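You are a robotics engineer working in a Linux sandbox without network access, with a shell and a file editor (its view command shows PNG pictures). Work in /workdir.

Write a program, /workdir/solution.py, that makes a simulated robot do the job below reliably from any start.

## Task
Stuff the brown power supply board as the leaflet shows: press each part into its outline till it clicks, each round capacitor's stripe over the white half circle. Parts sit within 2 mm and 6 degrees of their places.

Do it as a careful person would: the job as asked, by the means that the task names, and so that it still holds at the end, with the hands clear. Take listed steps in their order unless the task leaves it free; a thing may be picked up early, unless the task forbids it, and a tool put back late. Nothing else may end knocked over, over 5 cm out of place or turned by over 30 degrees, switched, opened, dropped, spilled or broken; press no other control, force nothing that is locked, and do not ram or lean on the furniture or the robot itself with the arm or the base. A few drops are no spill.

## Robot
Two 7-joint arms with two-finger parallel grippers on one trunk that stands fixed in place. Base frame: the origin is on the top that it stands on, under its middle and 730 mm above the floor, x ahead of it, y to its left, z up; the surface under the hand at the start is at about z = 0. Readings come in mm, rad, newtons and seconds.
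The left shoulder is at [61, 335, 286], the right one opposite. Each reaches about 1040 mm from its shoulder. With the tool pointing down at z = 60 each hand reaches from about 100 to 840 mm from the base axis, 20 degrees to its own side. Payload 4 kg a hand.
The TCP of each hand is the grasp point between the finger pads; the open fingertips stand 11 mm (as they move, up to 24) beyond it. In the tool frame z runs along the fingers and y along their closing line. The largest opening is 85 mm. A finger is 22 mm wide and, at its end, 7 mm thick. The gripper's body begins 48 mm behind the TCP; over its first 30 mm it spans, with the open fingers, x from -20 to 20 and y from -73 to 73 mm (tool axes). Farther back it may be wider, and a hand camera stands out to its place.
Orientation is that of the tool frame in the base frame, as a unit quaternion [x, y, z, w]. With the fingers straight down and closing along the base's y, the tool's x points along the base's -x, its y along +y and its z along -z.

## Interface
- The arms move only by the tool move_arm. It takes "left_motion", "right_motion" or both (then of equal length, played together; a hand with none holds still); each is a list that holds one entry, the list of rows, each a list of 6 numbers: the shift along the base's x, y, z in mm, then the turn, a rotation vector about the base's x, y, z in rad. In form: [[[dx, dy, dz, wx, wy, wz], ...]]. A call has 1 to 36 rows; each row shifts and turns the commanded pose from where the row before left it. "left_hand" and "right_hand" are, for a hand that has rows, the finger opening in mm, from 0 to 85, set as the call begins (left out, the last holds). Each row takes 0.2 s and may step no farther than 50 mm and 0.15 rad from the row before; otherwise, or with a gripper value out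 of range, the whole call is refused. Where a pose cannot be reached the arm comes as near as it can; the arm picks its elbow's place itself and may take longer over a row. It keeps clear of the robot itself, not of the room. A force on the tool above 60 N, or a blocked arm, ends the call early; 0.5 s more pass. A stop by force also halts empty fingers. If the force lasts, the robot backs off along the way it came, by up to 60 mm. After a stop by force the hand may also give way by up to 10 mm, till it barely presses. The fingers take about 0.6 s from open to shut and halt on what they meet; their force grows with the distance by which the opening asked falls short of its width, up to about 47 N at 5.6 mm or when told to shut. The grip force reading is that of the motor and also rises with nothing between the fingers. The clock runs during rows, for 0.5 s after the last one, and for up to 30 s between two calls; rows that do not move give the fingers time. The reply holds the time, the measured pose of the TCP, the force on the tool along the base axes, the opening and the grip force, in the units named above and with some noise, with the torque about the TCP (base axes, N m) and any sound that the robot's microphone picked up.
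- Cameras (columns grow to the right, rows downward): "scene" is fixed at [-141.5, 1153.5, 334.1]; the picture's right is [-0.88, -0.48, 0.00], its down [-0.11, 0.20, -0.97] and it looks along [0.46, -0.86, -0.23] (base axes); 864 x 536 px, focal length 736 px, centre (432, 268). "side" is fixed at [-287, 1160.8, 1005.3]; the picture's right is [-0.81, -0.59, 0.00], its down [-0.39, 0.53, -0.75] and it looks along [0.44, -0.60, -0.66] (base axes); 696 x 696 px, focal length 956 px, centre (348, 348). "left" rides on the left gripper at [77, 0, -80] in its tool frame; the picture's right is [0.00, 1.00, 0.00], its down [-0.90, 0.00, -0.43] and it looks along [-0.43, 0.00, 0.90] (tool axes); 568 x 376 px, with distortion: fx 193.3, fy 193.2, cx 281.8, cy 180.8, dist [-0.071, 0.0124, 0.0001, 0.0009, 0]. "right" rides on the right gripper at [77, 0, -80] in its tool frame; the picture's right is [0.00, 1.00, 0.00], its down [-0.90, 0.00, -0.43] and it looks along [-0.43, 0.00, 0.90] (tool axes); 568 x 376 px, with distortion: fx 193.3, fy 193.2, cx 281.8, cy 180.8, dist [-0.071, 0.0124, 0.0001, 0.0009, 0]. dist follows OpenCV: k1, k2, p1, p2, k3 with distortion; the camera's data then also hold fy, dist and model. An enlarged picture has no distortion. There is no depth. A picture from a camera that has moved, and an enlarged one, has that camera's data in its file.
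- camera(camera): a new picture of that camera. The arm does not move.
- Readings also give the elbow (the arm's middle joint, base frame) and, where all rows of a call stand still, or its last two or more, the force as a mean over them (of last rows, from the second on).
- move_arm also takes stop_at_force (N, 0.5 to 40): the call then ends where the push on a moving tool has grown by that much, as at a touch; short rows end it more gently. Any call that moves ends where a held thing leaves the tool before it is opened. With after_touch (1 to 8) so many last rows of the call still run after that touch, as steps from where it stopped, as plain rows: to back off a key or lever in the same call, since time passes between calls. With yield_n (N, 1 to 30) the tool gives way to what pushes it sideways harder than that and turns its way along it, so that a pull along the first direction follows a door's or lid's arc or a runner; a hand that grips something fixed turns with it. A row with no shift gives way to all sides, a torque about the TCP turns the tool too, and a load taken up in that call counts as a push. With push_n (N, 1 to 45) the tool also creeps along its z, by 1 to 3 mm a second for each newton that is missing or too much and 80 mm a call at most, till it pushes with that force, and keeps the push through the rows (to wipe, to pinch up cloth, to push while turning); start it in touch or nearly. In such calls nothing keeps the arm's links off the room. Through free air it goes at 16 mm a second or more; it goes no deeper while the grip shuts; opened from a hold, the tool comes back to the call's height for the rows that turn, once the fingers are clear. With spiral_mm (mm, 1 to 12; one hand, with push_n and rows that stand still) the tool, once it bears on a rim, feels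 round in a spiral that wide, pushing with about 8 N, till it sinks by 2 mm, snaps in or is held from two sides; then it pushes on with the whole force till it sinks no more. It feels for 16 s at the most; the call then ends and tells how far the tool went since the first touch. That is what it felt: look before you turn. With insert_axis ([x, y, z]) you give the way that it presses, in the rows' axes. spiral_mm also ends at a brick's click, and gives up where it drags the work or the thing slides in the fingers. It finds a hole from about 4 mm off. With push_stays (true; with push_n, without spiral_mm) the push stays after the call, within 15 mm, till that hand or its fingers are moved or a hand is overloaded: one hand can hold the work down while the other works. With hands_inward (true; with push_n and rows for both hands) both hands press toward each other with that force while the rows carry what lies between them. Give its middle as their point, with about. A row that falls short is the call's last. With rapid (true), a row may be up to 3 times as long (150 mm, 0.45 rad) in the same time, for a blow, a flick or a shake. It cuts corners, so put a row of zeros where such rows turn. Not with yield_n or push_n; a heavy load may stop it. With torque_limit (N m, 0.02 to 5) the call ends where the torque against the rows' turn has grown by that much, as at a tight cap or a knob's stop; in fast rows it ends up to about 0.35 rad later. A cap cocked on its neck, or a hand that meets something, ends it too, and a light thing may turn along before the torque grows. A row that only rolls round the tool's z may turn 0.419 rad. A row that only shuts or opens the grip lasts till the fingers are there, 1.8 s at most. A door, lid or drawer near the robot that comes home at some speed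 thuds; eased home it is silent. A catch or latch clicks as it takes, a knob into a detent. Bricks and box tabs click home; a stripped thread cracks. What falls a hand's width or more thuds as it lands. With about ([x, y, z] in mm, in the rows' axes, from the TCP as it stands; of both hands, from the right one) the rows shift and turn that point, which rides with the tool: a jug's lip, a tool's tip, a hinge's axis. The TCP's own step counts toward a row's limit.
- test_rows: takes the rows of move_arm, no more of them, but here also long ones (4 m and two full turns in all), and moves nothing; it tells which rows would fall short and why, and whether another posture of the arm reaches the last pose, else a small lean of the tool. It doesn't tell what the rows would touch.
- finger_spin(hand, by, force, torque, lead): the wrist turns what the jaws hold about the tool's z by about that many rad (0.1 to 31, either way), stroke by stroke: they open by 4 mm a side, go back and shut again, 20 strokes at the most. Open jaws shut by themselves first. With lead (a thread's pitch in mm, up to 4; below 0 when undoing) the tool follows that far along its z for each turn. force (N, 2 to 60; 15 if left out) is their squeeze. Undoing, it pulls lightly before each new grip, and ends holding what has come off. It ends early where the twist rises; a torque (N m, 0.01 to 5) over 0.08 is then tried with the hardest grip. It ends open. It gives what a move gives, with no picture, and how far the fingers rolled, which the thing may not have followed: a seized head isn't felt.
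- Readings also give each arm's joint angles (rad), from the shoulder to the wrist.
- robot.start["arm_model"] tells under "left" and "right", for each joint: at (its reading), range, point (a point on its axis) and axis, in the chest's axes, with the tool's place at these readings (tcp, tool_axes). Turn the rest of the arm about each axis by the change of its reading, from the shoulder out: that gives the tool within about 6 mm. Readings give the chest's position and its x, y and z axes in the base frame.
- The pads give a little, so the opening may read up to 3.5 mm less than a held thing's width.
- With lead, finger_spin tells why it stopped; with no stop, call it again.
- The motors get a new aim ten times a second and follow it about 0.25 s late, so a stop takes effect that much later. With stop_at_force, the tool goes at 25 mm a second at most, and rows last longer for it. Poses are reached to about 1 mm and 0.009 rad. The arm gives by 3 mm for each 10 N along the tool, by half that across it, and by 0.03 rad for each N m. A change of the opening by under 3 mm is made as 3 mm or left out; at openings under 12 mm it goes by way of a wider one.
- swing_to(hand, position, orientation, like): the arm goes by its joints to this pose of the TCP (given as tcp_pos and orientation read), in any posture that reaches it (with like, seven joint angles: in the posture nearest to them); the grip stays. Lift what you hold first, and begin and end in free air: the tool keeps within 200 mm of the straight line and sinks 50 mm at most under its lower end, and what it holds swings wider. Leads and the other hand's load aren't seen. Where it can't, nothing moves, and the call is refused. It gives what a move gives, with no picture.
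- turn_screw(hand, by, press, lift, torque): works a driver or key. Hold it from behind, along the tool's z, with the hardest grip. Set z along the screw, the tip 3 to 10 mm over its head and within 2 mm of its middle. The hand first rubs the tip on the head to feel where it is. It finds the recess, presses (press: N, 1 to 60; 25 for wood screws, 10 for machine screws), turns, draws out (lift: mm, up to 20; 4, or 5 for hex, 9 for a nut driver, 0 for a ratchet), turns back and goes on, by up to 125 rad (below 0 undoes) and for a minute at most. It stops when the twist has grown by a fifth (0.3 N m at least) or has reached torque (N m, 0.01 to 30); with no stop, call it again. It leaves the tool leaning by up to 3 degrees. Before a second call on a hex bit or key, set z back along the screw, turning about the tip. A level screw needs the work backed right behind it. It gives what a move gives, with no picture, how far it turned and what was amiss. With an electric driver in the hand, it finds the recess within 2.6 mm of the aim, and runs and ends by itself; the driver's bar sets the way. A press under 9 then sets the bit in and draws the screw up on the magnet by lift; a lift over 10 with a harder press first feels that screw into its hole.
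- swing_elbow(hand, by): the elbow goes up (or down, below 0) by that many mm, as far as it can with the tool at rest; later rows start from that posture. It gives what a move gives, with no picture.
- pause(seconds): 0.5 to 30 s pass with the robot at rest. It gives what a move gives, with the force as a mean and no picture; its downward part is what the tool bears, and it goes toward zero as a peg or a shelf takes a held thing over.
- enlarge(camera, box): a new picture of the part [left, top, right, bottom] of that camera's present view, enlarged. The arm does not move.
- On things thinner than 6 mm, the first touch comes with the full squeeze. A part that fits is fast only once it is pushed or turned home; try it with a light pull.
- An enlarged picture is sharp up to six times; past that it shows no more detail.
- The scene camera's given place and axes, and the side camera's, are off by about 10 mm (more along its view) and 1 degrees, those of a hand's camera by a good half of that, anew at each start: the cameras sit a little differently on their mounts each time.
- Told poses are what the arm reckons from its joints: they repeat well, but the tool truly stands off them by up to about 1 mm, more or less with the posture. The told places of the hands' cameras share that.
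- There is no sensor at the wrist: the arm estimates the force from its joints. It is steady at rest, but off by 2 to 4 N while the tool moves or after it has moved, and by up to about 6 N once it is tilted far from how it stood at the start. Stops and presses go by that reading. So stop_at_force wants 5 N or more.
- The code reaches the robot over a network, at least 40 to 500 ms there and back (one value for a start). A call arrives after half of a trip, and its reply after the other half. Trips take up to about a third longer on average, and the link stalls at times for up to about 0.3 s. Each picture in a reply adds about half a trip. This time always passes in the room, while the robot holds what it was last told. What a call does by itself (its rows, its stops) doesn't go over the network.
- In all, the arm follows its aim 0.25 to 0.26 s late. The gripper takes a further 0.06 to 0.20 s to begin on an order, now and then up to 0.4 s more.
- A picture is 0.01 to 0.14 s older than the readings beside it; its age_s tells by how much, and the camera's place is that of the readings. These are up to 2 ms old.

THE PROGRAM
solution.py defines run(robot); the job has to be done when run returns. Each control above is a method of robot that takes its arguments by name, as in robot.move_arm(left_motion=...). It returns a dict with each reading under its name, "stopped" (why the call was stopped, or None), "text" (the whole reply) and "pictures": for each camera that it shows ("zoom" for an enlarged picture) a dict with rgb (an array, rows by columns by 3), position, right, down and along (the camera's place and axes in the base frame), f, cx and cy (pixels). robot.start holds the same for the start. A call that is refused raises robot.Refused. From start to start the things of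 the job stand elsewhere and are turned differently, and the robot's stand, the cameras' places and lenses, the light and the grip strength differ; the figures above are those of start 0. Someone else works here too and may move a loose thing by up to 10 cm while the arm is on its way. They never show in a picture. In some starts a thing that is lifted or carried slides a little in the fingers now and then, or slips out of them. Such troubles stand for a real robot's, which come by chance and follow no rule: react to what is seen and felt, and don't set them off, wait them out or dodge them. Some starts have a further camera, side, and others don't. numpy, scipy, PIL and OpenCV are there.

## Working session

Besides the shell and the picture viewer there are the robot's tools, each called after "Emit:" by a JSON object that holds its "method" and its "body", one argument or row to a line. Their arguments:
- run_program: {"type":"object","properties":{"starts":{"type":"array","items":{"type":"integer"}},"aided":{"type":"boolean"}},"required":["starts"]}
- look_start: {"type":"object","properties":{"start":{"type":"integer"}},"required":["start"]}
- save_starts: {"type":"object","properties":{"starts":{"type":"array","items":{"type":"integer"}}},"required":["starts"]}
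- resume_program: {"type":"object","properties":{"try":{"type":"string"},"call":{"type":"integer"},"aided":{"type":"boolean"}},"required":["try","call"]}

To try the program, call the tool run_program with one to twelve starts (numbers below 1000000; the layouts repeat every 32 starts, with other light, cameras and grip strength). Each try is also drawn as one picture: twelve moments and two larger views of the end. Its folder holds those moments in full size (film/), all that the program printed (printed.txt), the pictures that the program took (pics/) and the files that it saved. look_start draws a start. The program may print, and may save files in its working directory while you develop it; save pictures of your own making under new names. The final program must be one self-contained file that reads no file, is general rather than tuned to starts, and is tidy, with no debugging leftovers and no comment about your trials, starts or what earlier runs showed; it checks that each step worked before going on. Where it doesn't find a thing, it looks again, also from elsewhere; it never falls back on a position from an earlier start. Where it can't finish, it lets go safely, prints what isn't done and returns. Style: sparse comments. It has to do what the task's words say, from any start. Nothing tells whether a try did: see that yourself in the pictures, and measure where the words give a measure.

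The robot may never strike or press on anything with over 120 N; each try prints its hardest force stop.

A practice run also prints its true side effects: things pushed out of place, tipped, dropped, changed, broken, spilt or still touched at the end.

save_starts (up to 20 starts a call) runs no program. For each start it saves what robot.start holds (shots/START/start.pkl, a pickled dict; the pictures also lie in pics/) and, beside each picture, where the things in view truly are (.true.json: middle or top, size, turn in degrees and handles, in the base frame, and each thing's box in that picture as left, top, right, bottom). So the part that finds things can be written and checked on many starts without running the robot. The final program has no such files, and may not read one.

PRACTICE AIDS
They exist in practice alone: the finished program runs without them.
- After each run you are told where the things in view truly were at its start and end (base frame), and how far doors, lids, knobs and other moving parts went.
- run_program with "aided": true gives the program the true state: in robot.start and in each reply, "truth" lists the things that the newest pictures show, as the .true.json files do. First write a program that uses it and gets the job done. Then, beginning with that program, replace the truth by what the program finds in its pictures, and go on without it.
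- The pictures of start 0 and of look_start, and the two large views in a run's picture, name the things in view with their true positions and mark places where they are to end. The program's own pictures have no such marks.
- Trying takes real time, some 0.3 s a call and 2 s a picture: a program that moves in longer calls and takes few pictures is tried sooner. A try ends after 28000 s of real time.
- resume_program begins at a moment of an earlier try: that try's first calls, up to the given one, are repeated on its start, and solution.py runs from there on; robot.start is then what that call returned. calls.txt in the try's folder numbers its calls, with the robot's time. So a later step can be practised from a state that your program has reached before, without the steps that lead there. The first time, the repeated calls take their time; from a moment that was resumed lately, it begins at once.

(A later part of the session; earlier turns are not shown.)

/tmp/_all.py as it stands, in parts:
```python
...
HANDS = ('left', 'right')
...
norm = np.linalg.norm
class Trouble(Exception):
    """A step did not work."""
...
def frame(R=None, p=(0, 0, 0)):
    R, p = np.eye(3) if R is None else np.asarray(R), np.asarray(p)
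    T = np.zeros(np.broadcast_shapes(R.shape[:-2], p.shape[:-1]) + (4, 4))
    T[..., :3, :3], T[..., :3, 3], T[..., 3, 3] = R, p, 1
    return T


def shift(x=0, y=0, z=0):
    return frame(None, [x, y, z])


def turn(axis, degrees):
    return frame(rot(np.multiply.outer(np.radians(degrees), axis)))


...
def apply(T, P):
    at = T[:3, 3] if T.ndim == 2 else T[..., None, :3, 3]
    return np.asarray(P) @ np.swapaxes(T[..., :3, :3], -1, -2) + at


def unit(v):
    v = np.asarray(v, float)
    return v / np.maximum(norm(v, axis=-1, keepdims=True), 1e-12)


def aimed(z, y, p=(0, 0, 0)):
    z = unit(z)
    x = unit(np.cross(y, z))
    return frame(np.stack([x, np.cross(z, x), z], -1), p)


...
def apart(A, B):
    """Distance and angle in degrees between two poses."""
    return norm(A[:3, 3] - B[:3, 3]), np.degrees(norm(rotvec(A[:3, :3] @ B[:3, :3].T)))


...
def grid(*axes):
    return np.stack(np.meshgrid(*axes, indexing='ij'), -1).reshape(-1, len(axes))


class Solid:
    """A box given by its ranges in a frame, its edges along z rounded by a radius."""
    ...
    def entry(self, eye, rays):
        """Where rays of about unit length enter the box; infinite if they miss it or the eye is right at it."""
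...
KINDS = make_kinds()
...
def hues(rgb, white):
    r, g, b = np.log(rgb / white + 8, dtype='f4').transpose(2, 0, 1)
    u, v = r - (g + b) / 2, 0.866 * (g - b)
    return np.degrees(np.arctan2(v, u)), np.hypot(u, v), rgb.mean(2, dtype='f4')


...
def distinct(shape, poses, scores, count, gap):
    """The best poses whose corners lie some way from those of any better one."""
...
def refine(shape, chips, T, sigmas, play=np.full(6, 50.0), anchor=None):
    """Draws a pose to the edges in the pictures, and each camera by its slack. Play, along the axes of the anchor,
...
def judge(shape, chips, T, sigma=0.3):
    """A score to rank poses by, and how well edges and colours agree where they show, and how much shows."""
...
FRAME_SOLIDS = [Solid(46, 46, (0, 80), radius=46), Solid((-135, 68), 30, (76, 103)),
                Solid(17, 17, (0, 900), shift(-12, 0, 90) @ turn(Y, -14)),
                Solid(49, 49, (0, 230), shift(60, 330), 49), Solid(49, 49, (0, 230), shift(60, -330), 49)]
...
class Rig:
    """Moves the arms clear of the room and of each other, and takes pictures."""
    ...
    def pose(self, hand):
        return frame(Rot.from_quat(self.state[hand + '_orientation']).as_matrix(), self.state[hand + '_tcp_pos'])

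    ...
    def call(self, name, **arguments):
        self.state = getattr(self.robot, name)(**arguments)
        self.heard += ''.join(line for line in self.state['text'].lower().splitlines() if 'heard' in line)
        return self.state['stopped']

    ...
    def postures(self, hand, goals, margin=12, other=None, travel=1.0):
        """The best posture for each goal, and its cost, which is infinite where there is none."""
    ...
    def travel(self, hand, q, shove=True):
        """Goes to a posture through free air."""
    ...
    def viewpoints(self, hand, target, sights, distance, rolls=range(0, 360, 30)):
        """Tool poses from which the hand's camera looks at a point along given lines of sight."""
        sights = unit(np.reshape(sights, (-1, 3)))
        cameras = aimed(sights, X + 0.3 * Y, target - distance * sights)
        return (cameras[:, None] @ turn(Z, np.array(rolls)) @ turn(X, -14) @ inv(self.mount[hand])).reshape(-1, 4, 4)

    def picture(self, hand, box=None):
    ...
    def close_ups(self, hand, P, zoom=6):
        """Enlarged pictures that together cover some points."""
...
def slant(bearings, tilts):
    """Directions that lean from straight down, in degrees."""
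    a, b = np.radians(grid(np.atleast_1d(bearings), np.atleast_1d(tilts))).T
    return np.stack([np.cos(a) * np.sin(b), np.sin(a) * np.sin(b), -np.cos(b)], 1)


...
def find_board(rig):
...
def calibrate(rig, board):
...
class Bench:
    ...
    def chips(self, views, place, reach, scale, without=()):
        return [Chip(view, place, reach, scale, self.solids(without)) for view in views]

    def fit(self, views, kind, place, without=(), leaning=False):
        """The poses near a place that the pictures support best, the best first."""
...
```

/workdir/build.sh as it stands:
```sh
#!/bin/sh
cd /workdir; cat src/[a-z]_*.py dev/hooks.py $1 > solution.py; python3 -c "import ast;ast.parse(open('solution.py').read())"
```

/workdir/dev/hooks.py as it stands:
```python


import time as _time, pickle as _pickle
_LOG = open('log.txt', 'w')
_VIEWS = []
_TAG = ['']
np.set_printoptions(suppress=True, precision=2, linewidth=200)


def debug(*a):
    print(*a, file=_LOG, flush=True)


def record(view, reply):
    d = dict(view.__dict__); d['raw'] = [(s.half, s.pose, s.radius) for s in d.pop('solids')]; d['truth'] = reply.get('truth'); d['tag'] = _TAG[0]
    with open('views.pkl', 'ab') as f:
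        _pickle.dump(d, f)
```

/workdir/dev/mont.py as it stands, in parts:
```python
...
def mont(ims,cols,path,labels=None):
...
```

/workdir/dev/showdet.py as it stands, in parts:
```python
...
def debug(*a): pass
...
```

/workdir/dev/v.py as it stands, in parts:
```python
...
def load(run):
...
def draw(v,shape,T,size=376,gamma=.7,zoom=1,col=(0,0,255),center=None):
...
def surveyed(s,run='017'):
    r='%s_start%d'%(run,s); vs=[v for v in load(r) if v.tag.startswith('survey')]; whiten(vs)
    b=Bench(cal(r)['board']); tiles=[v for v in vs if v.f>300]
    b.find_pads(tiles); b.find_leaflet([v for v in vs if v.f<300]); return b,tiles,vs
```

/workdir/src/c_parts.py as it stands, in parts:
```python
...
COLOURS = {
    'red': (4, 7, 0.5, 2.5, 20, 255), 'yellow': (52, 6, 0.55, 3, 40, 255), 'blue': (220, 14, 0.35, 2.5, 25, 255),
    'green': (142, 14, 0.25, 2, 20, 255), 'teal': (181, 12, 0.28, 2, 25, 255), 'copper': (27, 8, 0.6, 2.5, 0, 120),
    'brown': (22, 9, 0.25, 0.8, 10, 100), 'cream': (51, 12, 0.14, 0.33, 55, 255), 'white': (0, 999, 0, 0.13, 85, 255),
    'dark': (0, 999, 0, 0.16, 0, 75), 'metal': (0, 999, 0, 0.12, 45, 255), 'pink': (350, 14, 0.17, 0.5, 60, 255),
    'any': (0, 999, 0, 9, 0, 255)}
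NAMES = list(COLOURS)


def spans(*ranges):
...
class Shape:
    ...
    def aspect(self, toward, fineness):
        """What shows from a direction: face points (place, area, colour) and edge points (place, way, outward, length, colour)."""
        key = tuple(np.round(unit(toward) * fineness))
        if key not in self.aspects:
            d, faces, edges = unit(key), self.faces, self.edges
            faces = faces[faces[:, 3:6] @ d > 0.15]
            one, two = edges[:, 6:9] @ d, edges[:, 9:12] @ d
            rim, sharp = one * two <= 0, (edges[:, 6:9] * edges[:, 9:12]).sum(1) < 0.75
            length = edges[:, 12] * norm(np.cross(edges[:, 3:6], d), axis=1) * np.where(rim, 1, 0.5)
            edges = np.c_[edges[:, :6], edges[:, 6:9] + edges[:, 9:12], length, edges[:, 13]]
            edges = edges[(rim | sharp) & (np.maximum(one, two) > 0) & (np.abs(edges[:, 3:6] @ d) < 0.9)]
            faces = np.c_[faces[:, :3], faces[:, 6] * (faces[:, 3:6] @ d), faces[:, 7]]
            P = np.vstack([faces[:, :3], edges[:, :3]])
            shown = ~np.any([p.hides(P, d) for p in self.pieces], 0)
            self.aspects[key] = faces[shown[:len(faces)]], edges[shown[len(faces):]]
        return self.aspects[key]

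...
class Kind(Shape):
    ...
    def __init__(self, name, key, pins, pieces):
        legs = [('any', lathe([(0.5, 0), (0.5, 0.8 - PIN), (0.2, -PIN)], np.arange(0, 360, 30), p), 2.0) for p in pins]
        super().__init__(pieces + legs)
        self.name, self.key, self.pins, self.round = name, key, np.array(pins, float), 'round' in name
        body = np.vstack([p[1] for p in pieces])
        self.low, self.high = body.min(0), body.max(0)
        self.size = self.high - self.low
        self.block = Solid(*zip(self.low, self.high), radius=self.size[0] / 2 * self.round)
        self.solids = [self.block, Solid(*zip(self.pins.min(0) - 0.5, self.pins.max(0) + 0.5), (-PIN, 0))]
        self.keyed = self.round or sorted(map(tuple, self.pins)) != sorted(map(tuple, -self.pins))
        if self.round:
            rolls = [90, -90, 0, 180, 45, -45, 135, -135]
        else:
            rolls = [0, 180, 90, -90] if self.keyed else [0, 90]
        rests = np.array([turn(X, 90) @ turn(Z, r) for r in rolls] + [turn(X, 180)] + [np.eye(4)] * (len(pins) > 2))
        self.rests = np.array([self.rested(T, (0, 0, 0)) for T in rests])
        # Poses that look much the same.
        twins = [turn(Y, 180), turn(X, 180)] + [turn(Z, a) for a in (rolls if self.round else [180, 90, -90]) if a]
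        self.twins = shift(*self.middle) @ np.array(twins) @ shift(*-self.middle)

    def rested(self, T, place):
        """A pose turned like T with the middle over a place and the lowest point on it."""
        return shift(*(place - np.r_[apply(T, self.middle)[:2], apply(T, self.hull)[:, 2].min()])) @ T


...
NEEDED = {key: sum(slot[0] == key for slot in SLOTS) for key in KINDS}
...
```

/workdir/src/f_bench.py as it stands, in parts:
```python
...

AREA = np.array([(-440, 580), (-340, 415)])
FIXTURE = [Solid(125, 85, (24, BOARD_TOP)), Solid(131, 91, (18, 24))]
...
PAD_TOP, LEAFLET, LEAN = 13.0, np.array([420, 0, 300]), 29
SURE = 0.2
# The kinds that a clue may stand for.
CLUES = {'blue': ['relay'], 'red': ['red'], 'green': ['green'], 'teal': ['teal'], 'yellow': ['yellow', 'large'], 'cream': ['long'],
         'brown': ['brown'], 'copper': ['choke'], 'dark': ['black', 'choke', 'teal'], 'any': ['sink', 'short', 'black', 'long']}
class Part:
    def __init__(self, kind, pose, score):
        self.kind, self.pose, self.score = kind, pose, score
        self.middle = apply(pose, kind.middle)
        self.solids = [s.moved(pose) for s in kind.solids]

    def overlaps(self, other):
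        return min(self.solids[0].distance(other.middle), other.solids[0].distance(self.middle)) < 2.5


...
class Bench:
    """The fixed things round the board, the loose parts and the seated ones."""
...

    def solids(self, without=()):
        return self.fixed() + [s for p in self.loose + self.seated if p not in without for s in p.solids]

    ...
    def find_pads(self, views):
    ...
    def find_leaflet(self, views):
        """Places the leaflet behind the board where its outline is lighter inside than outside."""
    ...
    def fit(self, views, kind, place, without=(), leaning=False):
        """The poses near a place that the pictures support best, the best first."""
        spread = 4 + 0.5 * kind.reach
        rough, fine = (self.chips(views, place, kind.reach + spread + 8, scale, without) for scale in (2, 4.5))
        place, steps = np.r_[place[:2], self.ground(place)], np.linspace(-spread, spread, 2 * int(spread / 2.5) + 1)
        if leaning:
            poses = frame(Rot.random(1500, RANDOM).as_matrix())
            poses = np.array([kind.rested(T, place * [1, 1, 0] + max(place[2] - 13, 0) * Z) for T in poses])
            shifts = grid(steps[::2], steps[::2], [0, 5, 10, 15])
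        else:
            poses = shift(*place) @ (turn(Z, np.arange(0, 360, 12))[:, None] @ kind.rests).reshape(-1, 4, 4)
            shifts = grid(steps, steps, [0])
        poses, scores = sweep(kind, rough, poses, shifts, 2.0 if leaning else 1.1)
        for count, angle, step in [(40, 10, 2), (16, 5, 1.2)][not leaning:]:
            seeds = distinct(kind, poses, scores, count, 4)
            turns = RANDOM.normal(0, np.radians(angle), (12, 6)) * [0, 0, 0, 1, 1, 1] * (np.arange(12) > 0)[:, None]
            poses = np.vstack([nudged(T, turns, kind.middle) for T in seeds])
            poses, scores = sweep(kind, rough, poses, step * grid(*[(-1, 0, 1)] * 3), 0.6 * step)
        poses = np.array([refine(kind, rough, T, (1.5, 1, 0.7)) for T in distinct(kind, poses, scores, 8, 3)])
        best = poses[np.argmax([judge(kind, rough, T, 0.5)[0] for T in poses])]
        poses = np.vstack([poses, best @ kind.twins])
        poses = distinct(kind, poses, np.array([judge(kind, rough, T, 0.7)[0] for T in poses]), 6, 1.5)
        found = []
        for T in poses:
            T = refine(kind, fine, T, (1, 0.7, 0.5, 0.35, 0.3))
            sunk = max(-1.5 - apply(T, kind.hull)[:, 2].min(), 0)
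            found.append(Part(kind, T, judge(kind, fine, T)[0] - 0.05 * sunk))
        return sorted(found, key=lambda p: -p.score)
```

View /workdir/tmp/a.png

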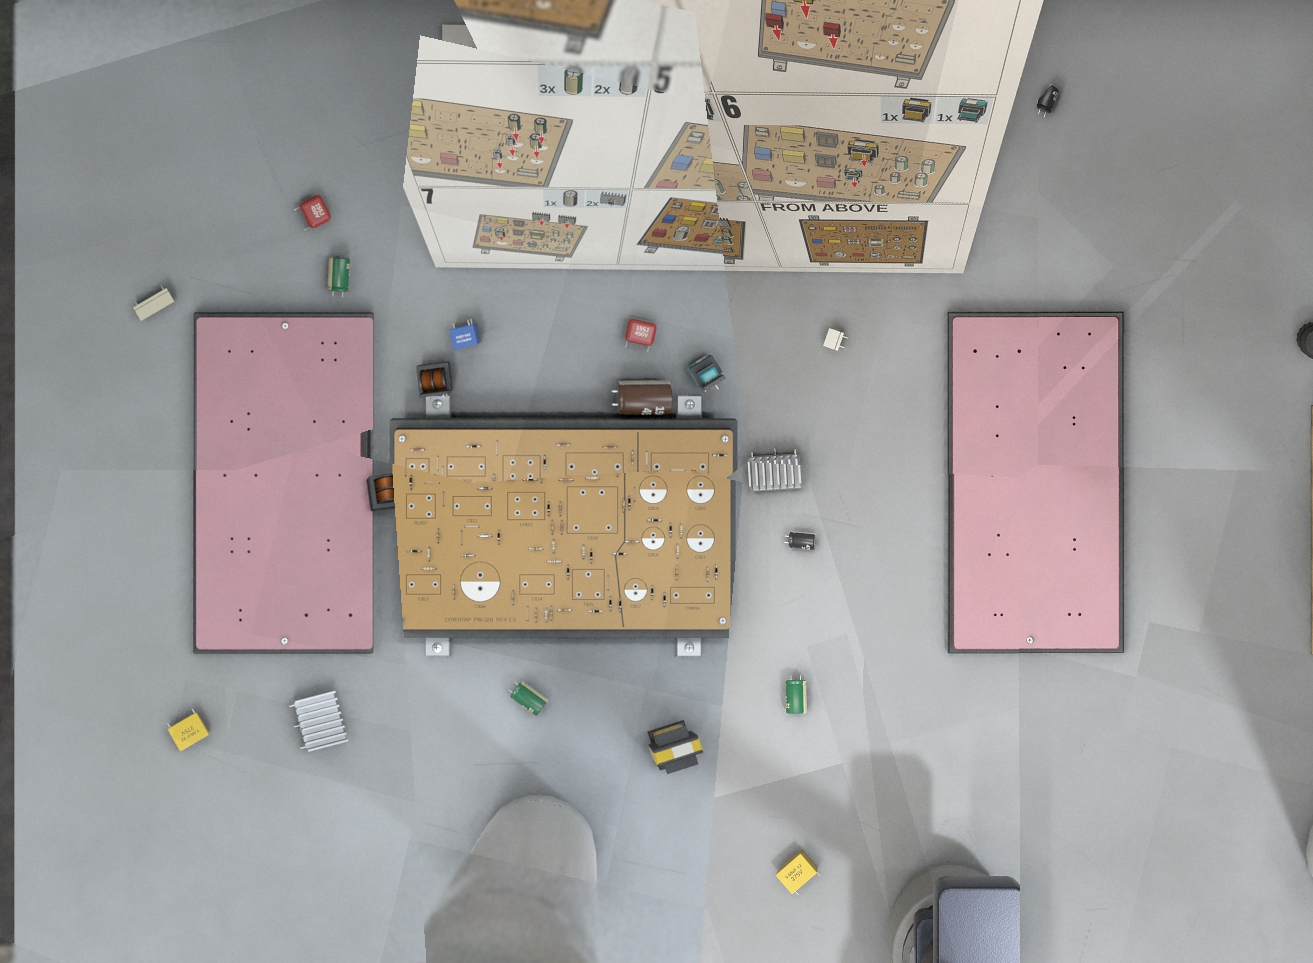

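View /workdir/start0/pics/000_side.png

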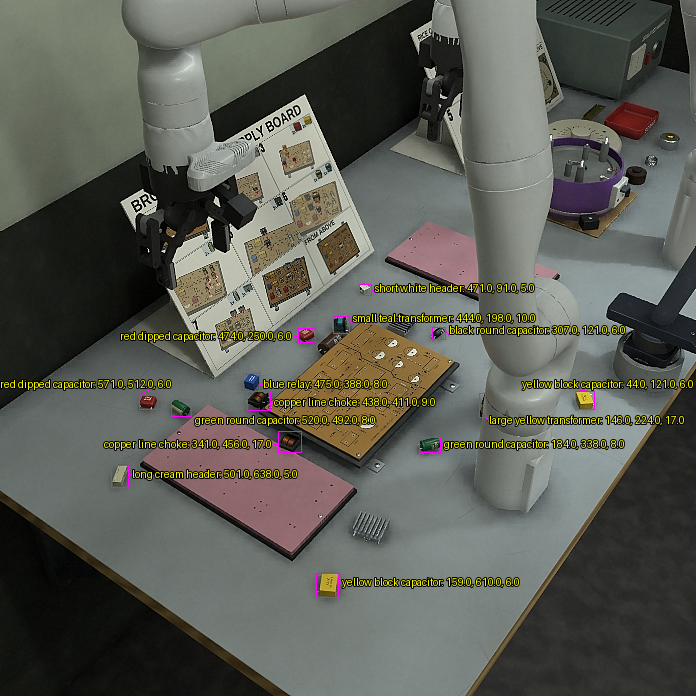

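```bash
cd /workdir && cat > tmp/t.py <<'E'
exec(open('/workdir/dev/v.py').read())
b,tiles,vs=surveyed(0)
L=load('016_start0'); 
for v in L: v.white=[t.white for t in tiles if t.hand==v.hand][0]
groups=[];
for v in L:
    if not v.tag or ' ' not in v.tag: continue
    n,k=v.tag.split()
    if not groups or groups[-1][0]!=n or int(k)<=groups[-1][2]: groups.append([n,[],0])
    groups[-1][1].append(v); groups[-1][2]=int(k)
places=[(471, 91, 5),(307, 121, 6),(186, 123, 8),(365, 139, 8),(444, 198, 10),(425, 245, 12),(146, 224, 17),(438, 411, 9),(341, 456, 17),(475, 388, 8),(474, 250, 6),(501, 638, 5),(159, 610, 6),(185, 520, 8)]
ims=[]
for (n,V,_),P in zip(groups,places):
    t=time.process_time()
    P=np.array(P,float)+[3,-2,0]
    f=b.fit(V[:2],KINDS[n],P)
    t=time.process_time()-t
    print(n,len(V),'%.1fs'%t,[round(p.score,2) for p in f],[round(apart(p.pose,f[0].pose)[1]) for p in f],f[0].middle,np.array(judge(KINDS[n],b.chips(V[:2],P,45,4.5),f[0].pose)))
    ims+=[draw(v,KINDS[n],f[0].pose,220) for v in V[:2]]
mont(ims,8,'tmp/a.png')
import resource; print(resource.getrusage(0).ru_maxrss/1e3)
E
export OMP_NUM_THREADS=1 OPENBLAS_NUM_THREADS=1; cat dev/mont.py; python3 tmp/t.py
```

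```text
import sys,cv2,numpy as np,pickle
def mont(ims,cols,path,labels=None):
    h=max(i.shape[0] for i in ims); w=max(i.shape[1] for i in ims)
    rows=(len(ims)+cols-1)//cols
    M=np.zeros((rows*h,cols*w,3),np.uint8)
    for k,i in enumerate(ims):
        y,x=k//cols*h,k%cols*w
        M[y:y+i.shape[0],x:x+i.shape[1]]=i if i.ndim==3 else i[...,None]
        if labels: cv2.putText(M,str(labels[k]),(x+4,y+14),0,0.45,(0,255,255),1,cv2.LINE_AA)
    cv2.imwrite(path,M)
if __name__=='__main__':
    o=pickle.load(open(sys.argv[1],'rb')); cols=int(sys.argv[2]); crop=int(sys.argv[3]) if len(sys.argv)>3 else 0
    sc=float(sys.argv[4]) if len(sys.argv)>4 else 1
    pat=sys.argv[5] if len(sys.argv)>5 else ''
    import re
    ks=[k for k in o if isinstance(o[k],dict) and 'rgb' in o[k] and re.search(pat,k)]
    ims=[]
    for k in ks:
        i=o[k]['rgb'][:,:,::-1].copy()
        if crop: c=i.shape[1]//2; i=i[:,c-crop:c+crop]
        if o[k].get('cam','left') in('left','right'): i=cv2.rotate(i,cv2.ROTATE_180)
        if sc!=1: i=cv2.resize(i,None,fx=sc,fy=sc,interpolation=cv2.INTER_AREA)
        ims.append(i)
    mont(ims,cols,'/workdir/tmp/a.png',ks)
pad [378.25  33.5    0.  ] 136.49999999999997 266.99993896484375 0.04751383144283826
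pad [-224.    33.5    0. ] 138.0 267.0 0.047513831458179674
leaflet [109.19 204.5   -0.91] 0.5223807
short 4 0.2s [np.float64(0.67), np.float64(0.52), np.float64(0.51), np.float64(0.36), np.float64(0.23), np.float64(0.23)] [0, 179, 88, 180, 92, 178] [471.    92.87   4.94] [0.63 0.67 0.91 1.  ]
black 5 0.3s [np.float64(0.64), np.float64(0.6), np.float64(0.55), np.float64(0.5), np.float64(0.48), np.float64(0.47)] [0, 17, 31, 70, 152, 167] [306.77 117.85   6.12] [0.63 0.66 0.95 1.  ]
green 4 0.3s [np.float64(0.57), np.float64(0.49), np.float64(0.43), np.float64(0.39), np.float64(0.37), np.float64(0.34)] [0, 46, 180, 143, 155, 79] [183.66 122.57   7.89] [0.55 0.6  0.91 1.  ]
sink 5 0.4s [np.float64(0.77), np.float64(0.77), np.float64(0.7), np.float64(0.5), np.float64(0.41), np.float64(0.29)] [0, 0, 180, 4, 10, 15] [363.32 138.85   7.54] [0.77 0.81 0.91 1.  ]
teal 4 0.4s [np.float64(0.46), np.float64(0.46), np.float64(0.4), np.float64(0.13), np.float64(0.11), np.float64(0.04)] [0, 1, 180, 179, 180, 89] [445.05 198.67  10.1 ] [0.42 0.48 0.87 1.  ]
brown 4 0.4s [np.float64(0.43), np.float64(0.41), np.float64(0.39), np.float64(0.39), np.float64(0.33), np.float64(0.33)] [0, 1, 5, 6, 11, 130] [425.76 247.85  12.76] [0.4  0.6  0.84 0.75]
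large 4 0.5s [np.float64(0.43), np.float64(0.34), np.float64(0.01), np.float64(-0.01), np.float64(-0.14), np.float64(-0.14)] [0, 180, 177, 179, 89, 91] [145.95 224.26  19.92] [0.42 0.48 0.87 1.  ]
choke 5 0.4s [np.float64(0.53), np.float64(0.52), np.float64(0.51), np.float64(0.34), np.float64(0.33), np.float64(0.2)] [0, 0, 180, 178, 179, 90] [439.25 410.06   9.07] [0.52 0.56 0.91 1.  ]
choke 5 0.3s [np.float64(0.17), np.float64(0.15), np.float64(0.13), np.float64(0.11), np.float64(0.11), np.float64(0.09)] [0, 180, 177, 179, 178, 179] [340.46 455.47   8.32] [0.14 0.28 0.76 0.85]
relay 4 0.2s [np.float64(0.63), np.float64(0.63), np.float64(0.62), np.float64(0.5), np.float64(0.5), np.float64(0.49)] [0, 180, 179, 180, 180, 90] [473.02 386.41   7.17] [0.49 0.53 0.91 1.  ]
red 4 0.2s [np.float64(0.71), np.float64(0.69), np.float64(0.49), np.float64(0.48), np.float64(0.48), np.float64(-0.18)] [0, 180, 180, 180, 179, 88] [475.69 249.4    5.03] [0.44 0.5  0.88 1.  ]
long 4 0.2s [np.float64(0.76), np.float64(0.76), np.float64(0.47), np.float64(0.44), np.float64(0.44), np.float64(0.44)] [0, 180, 89, 179, 104, 177] [498.59 636.43   4.9 ] [0.67 0.67 1.   1.  ]
yellow 4 0.2s [np.float64(0.77), np.float64(0.77), np.float64(0.63), np.float64(0.62), np.float64(0.02), np.float64(-0.25)] [0, 180, 180, 180, 81, 93] [157.02 608.63   5.86] [0.52 0.53 0.97 1.  ]
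sink 5 0.4s [np.float64(0.62), np.float64(0.62), np.float64(0.46), np.float64(0.46), np.float64(0.41), np.float64(0.28)] [0, 180, 180, 4, 177, 178] [170.15 507.12   7.9 ] [0.61 0.61 1.   0.98]
315.336
```

View /workdir/tmp/a.png

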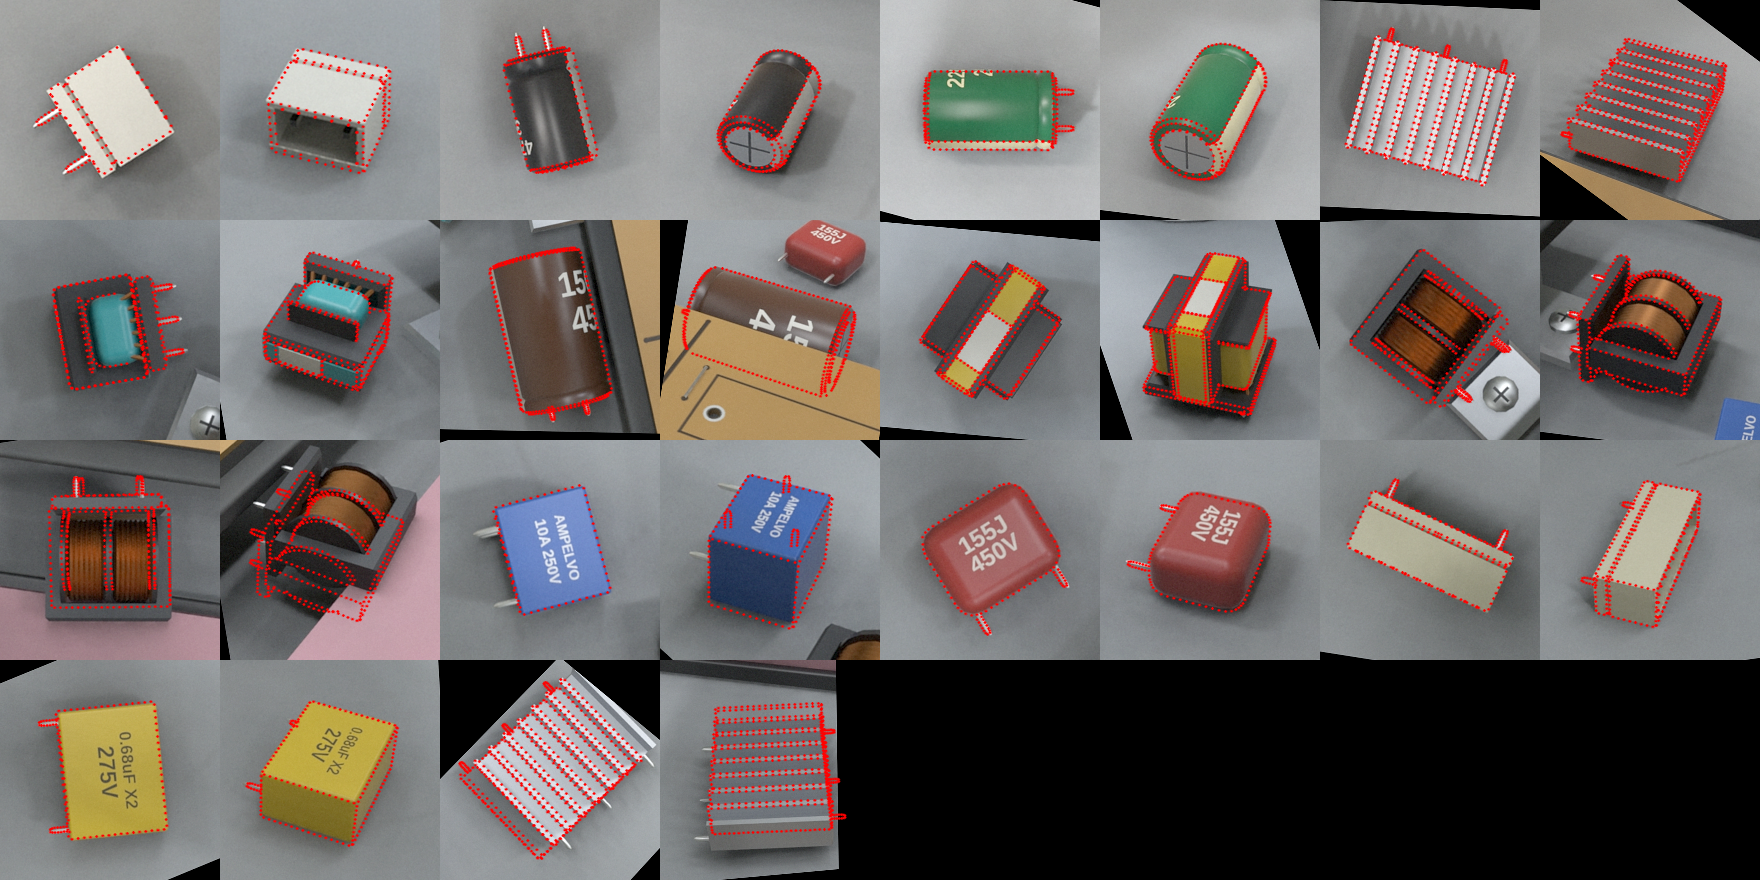

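```bash
cd /workdir && python3 - <<'E'
import re
p='src/c_parts.py'; s=open(p).read()
old=s[s.index("        # Poses that look much the same."):s.index("    def rested")]
new='''        # Poses that look much the same.
        twins = [T for T in CUBE if np.abs(np.abs(T[:3, :3]) @ self.size / self.size - 1).max() < 0.25]
        if self.round:
            twins = [T @ turn(Z, a) for T in (np.eye(4), turn(X, 180)) for a in range(0, 360, 30)]
        self.twins = shift(*self.middle) @ np.array(twins) @ shift(*-self.middle)

'''
s=s.replace(old,new)
s=s.replace("NAMES = list(COLOURS)\n","NAMES = list(COLOURS)\nCUBE = frame(Rot.create_group('O').as_matrix().round())\n")
s=s.replace("self.aspects[key] = faces[shown[:len(faces)]], edges[shown[len(faces):]]","self.aspects[key] = faces[shown[:len(faces)]].astype('f4'), edges[shown[len(faces):]].astype('f4')")
s=s.replace("""        if key not in self.aspects:
            d, faces""","""        if key not in self.aspects:
            if len(self.aspects) > 150:
                self.aspects.clear()
            d, faces""")
open(p,'w').write(s)

p='src/f_bench.py'; s=open(p).read()
s=s.replace("AREA = np.array([(-440, 580), (-340, 415)])","AREA = np.array([(-425, 580), (-340, 415)])")
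old=s[s.index("        poses = np.array([refine(kind, rough, T, (1.5, 1, 0.7))"):]
new='''        poses = np.array([refine(kind, rough, T, (1.5, 1, 0.7)) for T in distinct(kind, poses, scores, 10, 3)])
        found = []
        for _ in range(3):
            lead = found and found[0]
            for T in distinct(kind, poses, np.array([judge(kind, fine, T, 0.7)[0] for T in poses]), 5, 1.5):
                T = refine(kind, fine, T, (1, 0.7, 0.5, 0.35, 0.3))
                sunk = max(-1.5 - apply(T, kind.hull)[:, 2].min(), 0)
                found.append(Part(kind, T, judge(kind, fine, T)[0] - 0.05 * sunk, views))
            found.sort(key=lambda p: -p.score)
            if lead and found[0].score < lead.score + 0.01:
                break
            poses = np.vstack([found[0].pose @ kind.twins, found[0].pose @ frame(None, 4.5 * np.r_[np.eye(3), -np.eye(3)])])
        return found
'''
s=s.replace(old,new)
s=s.replace("""    def __init__(self, kind, pose, score):
        self.kind, self.pose, self.score = kind, pose, score""","""    def __init__(self, kind, pose, score=1.0, views=()):
        self.kind, self.pose, self.score, self.views = kind, pose, score, list(views)""")
s=s.replace("""    def solids(self, without=()):""","""    def room(self):
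        \"\"\"What a travelling arm keeps clear of.\"\"\"
        top = max([30] + [p.kind.high[2] for p in self.seated])
        return [Solid(3000, 3000, (-100, 42)), Solid(131, 91, (-30, top), self.board)] + self.leaflet + self.bounds

    def solids(self, without=()):""")
open(p,'w').write(s)
E
cat > src/g_scout.py <<'E'


# Finding the loose parts

SIGHTS = np.r_[[-Z], slant(range(0, 360, 30), [20, 38, 55])]
STRONG = {'blue': 0.2, 'red': 0.2, 'green': 0.2, 'teal': 0.2, 'yellow': 0.3, 'cream': 0.3, 'brown': 0.3, 'copper': 0.3,
          'dark': 0.35, 'any': 0.2}


class Scout:
    def __init__(self, rig, bench):
        self.rig, self.bench, self.barren = rig, bench, []

    def overview(self, place, hands=HANDS):
        """Enlarged pictures of the bench round a place."""
        rig, sights = self.rig, np.r_[[-Z], slant(range(0, 360, 45), [10, 20])]
        hand = self.stand(hands, place, sights, 400, 12 * np.hypot(*sights.T[:2]))
        around = aimed(-Z, (rig.pose(hand) @ rig.mount[hand])[:3, 1], place)
        return rig.close_ups(hand, apply(around, grid([-225, 225], [-170, 170], [0])), zoom=4)

    def stand(self, hands, place, sights, distance, costs):
        """Brings one of the hands' cameras to a line of sight, and tells which."""
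        rig, options = self.rig, []
        for hand in hands:
            Q, cost = rig.postures(hand, rig.viewpoints(hand, place, sights, distance), travel=0.7)
            cost = cost + np.repeat(costs, len(cost) // len(costs))
            options += [(cost[i], hand, Q[i]) for i in np.argsort(cost)[:2] if np.isfinite(cost[i])]
        for _, hand, q in sorted(options, key=lambda o: o[0]):
            try:
                rig.travel(hand, q)
            except Trouble as trouble:
                debug('stand', trouble)
                continue
            rig.call('pause', seconds=0.5)
            return hand
        raise Trouble('no camera gets a look at a place')

    def stations(self):
        x, y = self.bench.board[:2, 3]
        return [('right', (190, y - 240)), ('right', (x + 220, y - 260)), ('right', (x + 220, y - 500)), ('right', (190, y - 490)),
                ('left', (210, y - 20)), ('left', (x + 190, y)), ('left', (x + 220, y + 270)), ('left', (190, y + 270))]

    def first_survey(self):
        rig, bench, tiles, wide = self.rig, self.bench, [], []
        rig.room = bench.room()
        for hand, spot in self.stations():
            try:
                _TAG[0] = 'survey'
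                tiles += self.overview(np.r_[spot, 0], [hand])
                wide.append(rig.picture(hand))
            except Trouble as trouble:
                debug('survey', trouble)
                continue
        for hand in HANDS:
            mine = [v for v in tiles + wide if v.hand == hand]
            pixels = np.vstack([cv2.blur(v.rgb, (5, 5))[::8, ::8] for v in mine])
            _, saturation, brightness = hues(pixels, np.ones(3))
            grey = np.median(pixels[(saturation < 0.2) & (brightness > 70) & (brightness < 235)], 0)
            rig.white[hand] = grey / grey.mean()
            for view in mine:
                view.white = rig.white[hand]
        bench.find_pads(tiles)
        bench.find_leaflet(wide)
        rig.room = bench.room()
        return tiles

    def look(self, place, reach, wish, hands=HANDS, without=()):
        """A close picture of a place, along a free line of sight; wish rates each of the SIGHTS."""
        probes = place + 0.45 * reach * np.array([0 * Z, X, Y, -X, -Y])
        eyes = (place - 185 * SIGHTS)[:, None]
        near = [s for s in self.bench.solids(without) + FRAME_SOLIDS if 0 < s.distance(place) < 185]
        hidden = np.any([s.entry(eyes, unit(probes - eyes)) < 178 for s in near] + [np.zeros((len(SIGHTS), 5))], 0).mean(1)
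        costs = 12 * (hidden - wish)
        order = np.argsort(costs)
        for some, distance in [(order[:7], 185), (order[7:], 185), (order[:20], 250)]:
            try:
                hand = self.stand(hands, place, SIGHTS[some], distance, costs[some])
            except Trouble:
                continue
            return self.rig.close_ups(hand, place[None], zoom=min(6, 0.85 * distance / (reach + 10)))[0]
        raise Trouble('no camera gets a look at a part')

    def another_look(self, place, reach, views, part=None, **options):
        """A look from a new side, if a part is known rather toward its pins."""
        before = unit([place - v.pose[:3, 3] for v in views])
        wish = np.minimum(norm(SIGHTS[:, None] - before, axis=2).min(1), 0.75) * 1.5 - 0.5 * SIGHTS[:, 2]
        if part is not None:
            wish = wish + 0.8 * SIGHTS @ part.pose[:3, 2]
        return self.look(place, reach, wish, **options)

    def identify(self, views, keys, place):
        found = [self.bench.fit(views, KINDS[key], place) for key in keys]
        found = max(found, key=lambda f: f[0].score)
        if found[0].score < 0.4:
            found = max([found] + [self.bench.fit(views, KINDS[key], place, leaning=True) for key in keys], key=lambda f: f[0].score)
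        return found

    def inspect(self, keys, place):
        reach = max(KINDS[key].reach for key in keys) + 8
        views = [self.look(place, reach, -2 * SIGHTS[:, 2])]
        views.append(self.another_look(place, reach, views))
        part = self.identify(views, keys, place)[0]
        if part.score > 0.15:
            views.append(self.another_look(part.middle, reach, views, part))
            part = self.identify(views, keys, place)[0]
        debug('inspect', _TAG[0], keys, place, part.kind.label, round(part.score, 2), part.middle, part.pose[2, :3], round(self.rig.state['time']))
        return part

    def lacking(self):
        have = [p.kind for p in self.bench.loose + self.bench.seated]
        return [key for key in KINDS if have.count(KINDS[key]) < NEEDED[key]]

    def follow(self, tiles):
        """Inspects the clues in some pictures: the strong ones, and weak ones while a part is lacking."""
        bench = self.bench
        clues = [(strength / STRONG[key], key, place) for view in tiles for key, strength, place in bench.clues(view)]
        clues.sort(key=lambda c: (c[0] < 1, max(list(CLUES).index(c[1]), 6) * (c[0] >= 1), -c[0]))
        tried = []
        for n, (rank, key, place) in enumerate(clues):
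            if min([p.solids[0].distance(np.r_[place[:2], p.middle[2]]) for p in bench.loose + bench.seated] + [99]) < 7:
                continue
            if rank < 1 and not set(CLUES[key]) & set(self.lacking()) or rank < 0.5 or len(tried) > 32:
                continue
            if any(norm((place - p)[:2]) < 16 and k == key for k, p in tried):
                continue
            tried.append((key, place))
            _TAG[0] = 'clue %d %s %.2f %.1f %.1f %.1f' % (n, key, rank, *place)
            try:
                part = self.inspect(CLUES[key], place)
            except Trouble as trouble:
                debug('follow', trouble)
                continue
            if part.score > SURE:
                rivals = [p for p in bench.loose if p.overlaps(part)]
                if all(p.score < part.score for p in rivals):
                    bench.loose = [p for p in bench.loose if p not in rivals] + [part]
E
sed -i 's/^SURE = 0.2/SURE = 0.3/' src/f_bench.py
cat > dev/run_census.py <<'E'


def run(robot):
    rig = Rig(robot)
    rig.room = [Solid(3000, 3000, (-100, 60)), Solid((0, 400), 2000, (0, 320), shift(450) @ turn(Y, 31)), Solid((680, 900), 2000, (0, 2000))]
    t = _time.process_time()
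    _TAG[0] = 'cal'
    board = calibrate(rig, find_board(rig))
    _pickle.dump(dict(mount=rig.mount, board=board), open('cal.pkl', 'wb'))
    bench = Bench(board)
    scout = Scout(rig, bench)
    scout.follow(scout.first_survey())
    _pickle.dump([(p.kind.label, p.pose, p.score) for p in bench.loose], open('loose.pkl', 'wb'))
    import resource
    debug('lacking', scout.lacking(), len(bench.loose), 'cpu', _time.process_time() - t, 'time', rig.state['time'], resource.getrusage(0).ru_maxrss / 1e3)
E
./build.sh dev/run_census.py; export OMP_NUM_THREADS=1 OPENBLAS_NUM_THREADS=1; sed -i 's/\[round(p.score,2) for p in f\]/np.array([p.score for p in f[:6]])/; s/\[round(apart(p.pose,f\[0\].pose)\[1\]) for p in f\]/[round(apart(p.pose,f[0].pose)[1]) for p in f[:6]]/' tmp/t.py; python3 tmp/t.py
```

```text
pad [378.25  33.5    0.  ] 136.49999999999997 266.99993896484375 0.04751383144283826
pad [-224.    33.5    0. ] 138.0 267.0 0.047513831458179674
leaflet [109.19 204.5   -0.91] 0.5223807
Traceback (most recent call last):
  File "/workdir/tmp/t.py", line 16, in <module>
    f=b.fit(V[:2],KINDS[n],P)
  File "/tmp/_all.py", line 1157, in fit
    if lead and found[0].score < lead.score + 0.01:
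                                 ^^^^^^^^^^
AttributeError: 'list' object has no attribute 'score'. Did you mean: 'sort'?
```

Emit:
{"method": "run_program", "body": {
  "starts": [0],
  "aided": true
}}

```text
start 0: the program crashed; ended at 163 s after 106 calls; force stops 0; side effects: none; picture: runs/019_start0/film.png
truly, at the start (base frame, mm): short white header middle [471.0, 91.0, 5.0], turned 161.0 degrees; long cream header middle [501.0, 638.0, 5.0], turned -60.0 degrees; blue relay middle [475.0, 388.0, 8.0], turned -77.0 degrees; yellow block capacitor middle [44.0, 121.0, 6.0], turned 131.0 degrees; yellow block capacitor middle [159.0, 610.0, 6.0], turned -60.0 degrees; red dipped capacitor middle [571.0, 512.0, 6.0], turned 27.0 degrees; red dipped capacitor middle [474.0, 250.0, 6.0], turned 77.0 degrees; black round capacitor middle [658.0, -79.0, 6.0], turned 160.0 degrees; black round capacitor middle [307.0, 121.0, 6.0], turned 84.0 degrees; green round capacitor middle [184.0, 338.0, 8.0], turned 54.0 degrees; green round capacitor middle [520.0, 492.0, 8.0], turned 177.0 degrees; green round capacitor middle [186.0, 123.0, 8.0], turned 1.0 degrees; copper line choke middle [341.0, 456.0, 17.0], turned -172.0 degrees; copper line choke middle [438.0, 411.0, 9.0], turned 97.0 degrees; small teal transformer middle [444.0, 198.0, 10.0], turned 122.0 degrees; large yellow transformer middle [146.0, 224.0, 17.0], turned 108.0 degrees
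truly, at the end (base frame, mm): short white header middle [471.0, 91.0, 5.0], turned 161.0 degrees; long cream header middle [501.0, 638.0, 5.0], turned -60.0 degrees; blue relay middle [475.0, 388.0, 8.0], turned -77.0 degrees; yellow block capacitor middle [44.0, 121.0, 6.0], turned 131.0 degrees; yellow block capacitor middle [159.0, 610.0, 6.0], turned -60.0 degrees; red dipped capacitor middle [571.0, 512.0, 6.0], turned 27.0 degrees; red dipped capacitor middle [474.0, 250.0, 6.0], turned 77.0 degrees; black round capacitor middle [307.0, 121.0, 6.0], turned 84.0 degrees; green round capacitor middle [184.0, 338.0, 8.0], turned 54.0 degrees; green round capacitor middle [520.0, 492.0, 8.0], turned 177.0 degrees; green round capacitor middle [186.0, 123.0, 8.0], turned 1.0 degrees; copper line choke middle [341.0, 456.0, 17.0], turned -172.0 degrees; copper line choke middle [438.0, 411.0, 9.0], turned 97.0 degrees; small teal transformer middle [444.0, 198.0, 10.0], turned 122.0 degrees; large yellow transformer middle [146.0, 224.0, 17.0], turned 108.0 degrees; finned heat sink middle [365.0, 139.0, 8.0], turned -86.0 degrees
Traceback (most recent call last):
  File "solution.py", line 1325, in run
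    scout.follow(scout.first_survey())
    ~~~~~~~~~~~~^^^^^^^^^^^^^^^^^^^^^^
  File "solution.py", line 1289, in follow
    part = self.inspect(CLUES[key], place)
  File "solution.py", line 1262, in inspect
    part = self.identify(views, keys, place)[0]
           ~~~~~~~~~~~~~^^^^^^^^^^^^^^^^^^^^
  File "solution.py", line 1252, in identify
    found = [self.bench.fit(views, KINDS[key], place) for key in keys]
             ~~~~~~~~~~~~~~^^^^^^^^^^^^^^^^^^^^^^^^^^
  File "solution.py", line 1157, in fit
    if lead and found[0].score < lead.score + 0.01:
                                 ^^^^^^^^^^
AttributeError: 'list' object has no attribute 'score'. Did you mean: 'sort'?
```

```bash
cd /workdir; python3 - <<'E'
p='src/f_bench.py'; s=open(p).read()
s=s.replace("            lead = found and found[0]\n","            lead = found[0].score if found else -1\n").replace("if lead and found[0].score < lead.score + 0.01:","if found[0].score < lead + 0.01:")
open(p,'w').write(s)
E
./build.sh dev/run_census.py; export OMP_NUM_THREADS=1 OPENBLAS_NUM_THREADS=1; python3 tmp/t.py; cat runs/019_start0/log.txt
```

```text
pad [378.25  33.5    0.  ] 136.49999999999997 266.99993896484375 0.04751383144283826
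pad [-224.    33.5    0. ] 138.0 267.0 0.047513831458179674
leaflet [109.19 204.5   -0.91] 0.5223807
short 4 0.3s [0.67 0.67 0.66 0.53 0.52 0.52] [0, 0, 180, 1, 179, 179] [471.    92.87   4.93] [0.63 0.67 0.91 1.  ]
black 5 0.4s [0.64 0.64 0.6  0.58 0.58 0.56] [0, 0, 17, 26, 43, 31] [306.77 117.85   6.12] [0.63 0.66 0.95 1.  ]
green 4 0.4s [0.57 0.57 0.49 0.49 0.47 0.43] [0, 0, 46, 47, 30, 180] [183.66 122.57   7.89] [0.55 0.6  0.91 1.  ]
sink 5 0.5s [0.77 0.77 0.77 0.71 0.7  0.56] [0, 0, 0, 180, 180, 0] [363.32 138.85   7.54] [0.77 0.81 0.91 1.  ]
teal 4 0.5s [0.46 0.46 0.41 0.4  0.19 0.11] [0, 0, 180, 180, 3, 180] [445.12 198.73  10.09] [0.43 0.49 0.87 1.  ]
brown 4 0.6s [0.43 0.42 0.41 0.41 0.39 0.39] [0, 0, 0, 5, 4, 4] [425.74 247.85  12.7 ] [0.39 0.59 0.85 0.75]
large 4 0.7s [0.44 0.43 0.39 0.34 0.34 0.24] [0, 0, 0, 180, 180, 1] [145.91 224.25  19.92] [0.42 0.48 0.87 1.  ]
choke 5 0.4s [0.53 0.52 0.52 0.51 0.34 0.33] [0, 0, 0, 180, 180, 179] [439.25 410.06   9.07] [0.52 0.56 0.91 1.  ]
choke 5 0.4s [0.47 0.33 0.3  0.21 0.2  0.19] [0, 2, 177, 174, 5, 6] [340.61 457.18  17.11] [0.46 0.52 0.89 0.99]
relay 4 0.3s [0.63 0.63 0.63 0.63 0.62 0.62] [0, 0, 180, 180, 180, 180] [473.02 386.4    7.17] [0.48 0.53 0.91 1.  ]
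red 4 0.3s [0.71 0.71 0.69 0.49 0.48 0.48] [0, 0, 180, 180, 180, 180] [475.69 249.4    5.03] [0.44 0.5  0.88 1.  ]
long 4 0.3s [0.76 0.76 0.76 0.72 0.63 0.47] [0, 0, 180, 1, 2, 89] [498.59 636.43   4.9 ] [0.67 0.67 1.   1.  ]
yellow 4 0.2s [0.77 0.77 0.77 0.77 0.62 0.62] [0, 180, 180, 180, 180, 180] [157.02 608.63   5.86] [0.52 0.53 0.97 1.  ]
sink 5 0.4s [0.62 0.62 0.62 0.53 0.52 0.46] [0, 0, 180, 0, 0, 180] [170.15 507.12   7.9 ] [0.61 0.61 1.   0.98]
305.084
adjust [118] rms 0.11962040086734027 [-1.55  2.15  6.23 -0.43  0.11 -0.13  0.   -0.    0.    0.    0.    0.    2.09  4.59  0.01 -0.    0.    0.46] [0. 0. 0. 0. 0. 0.]
adjust [118, 129, 128] rms 0.12250451981586566 [-3.02 -0.1   7.27 -0.29  0.08  0.1  -0.   -0.   -0.    0.    0.    0.   -1.39 -3.    0.02 -0.19  0.06 -0.15] [0.14 0.09 0.2  0.03 0.01 0.01]
adjust [118, 129, 128, 54] rms 0.12148816907334428 [-3.4  -0.11  7.19 -0.35  0.23  0.43 -6.46  3.96  7.65  0.54  0.23 -1.46 -0.01 -0.03  0.02 -0.03  0.01 -0.37] [0.14 0.09 0.21 0.01 0.01 0.01]
adjust [118, 129, 128, 54, 48, 72] rms 0.11531954024192603 [-3.48 -0.03  7.29 -0.36  0.23  0.45 -6.24  4.08  7.66  0.48  0.25 -1.46  0.16 -0.08 -0.11 -0.02 -0.01 -0.01] [0.22 0.21 0.22 0.02 0.02 0.01]
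pad [378.25  34.25   0.  ] 136.49999999999997 268.5 0.04420239211630379
pad [-224.    33.5    0. ] 138.0 267.0 0.04420239214103988
leaflet [109.08 205.34  -0.95] 0.5173186
```

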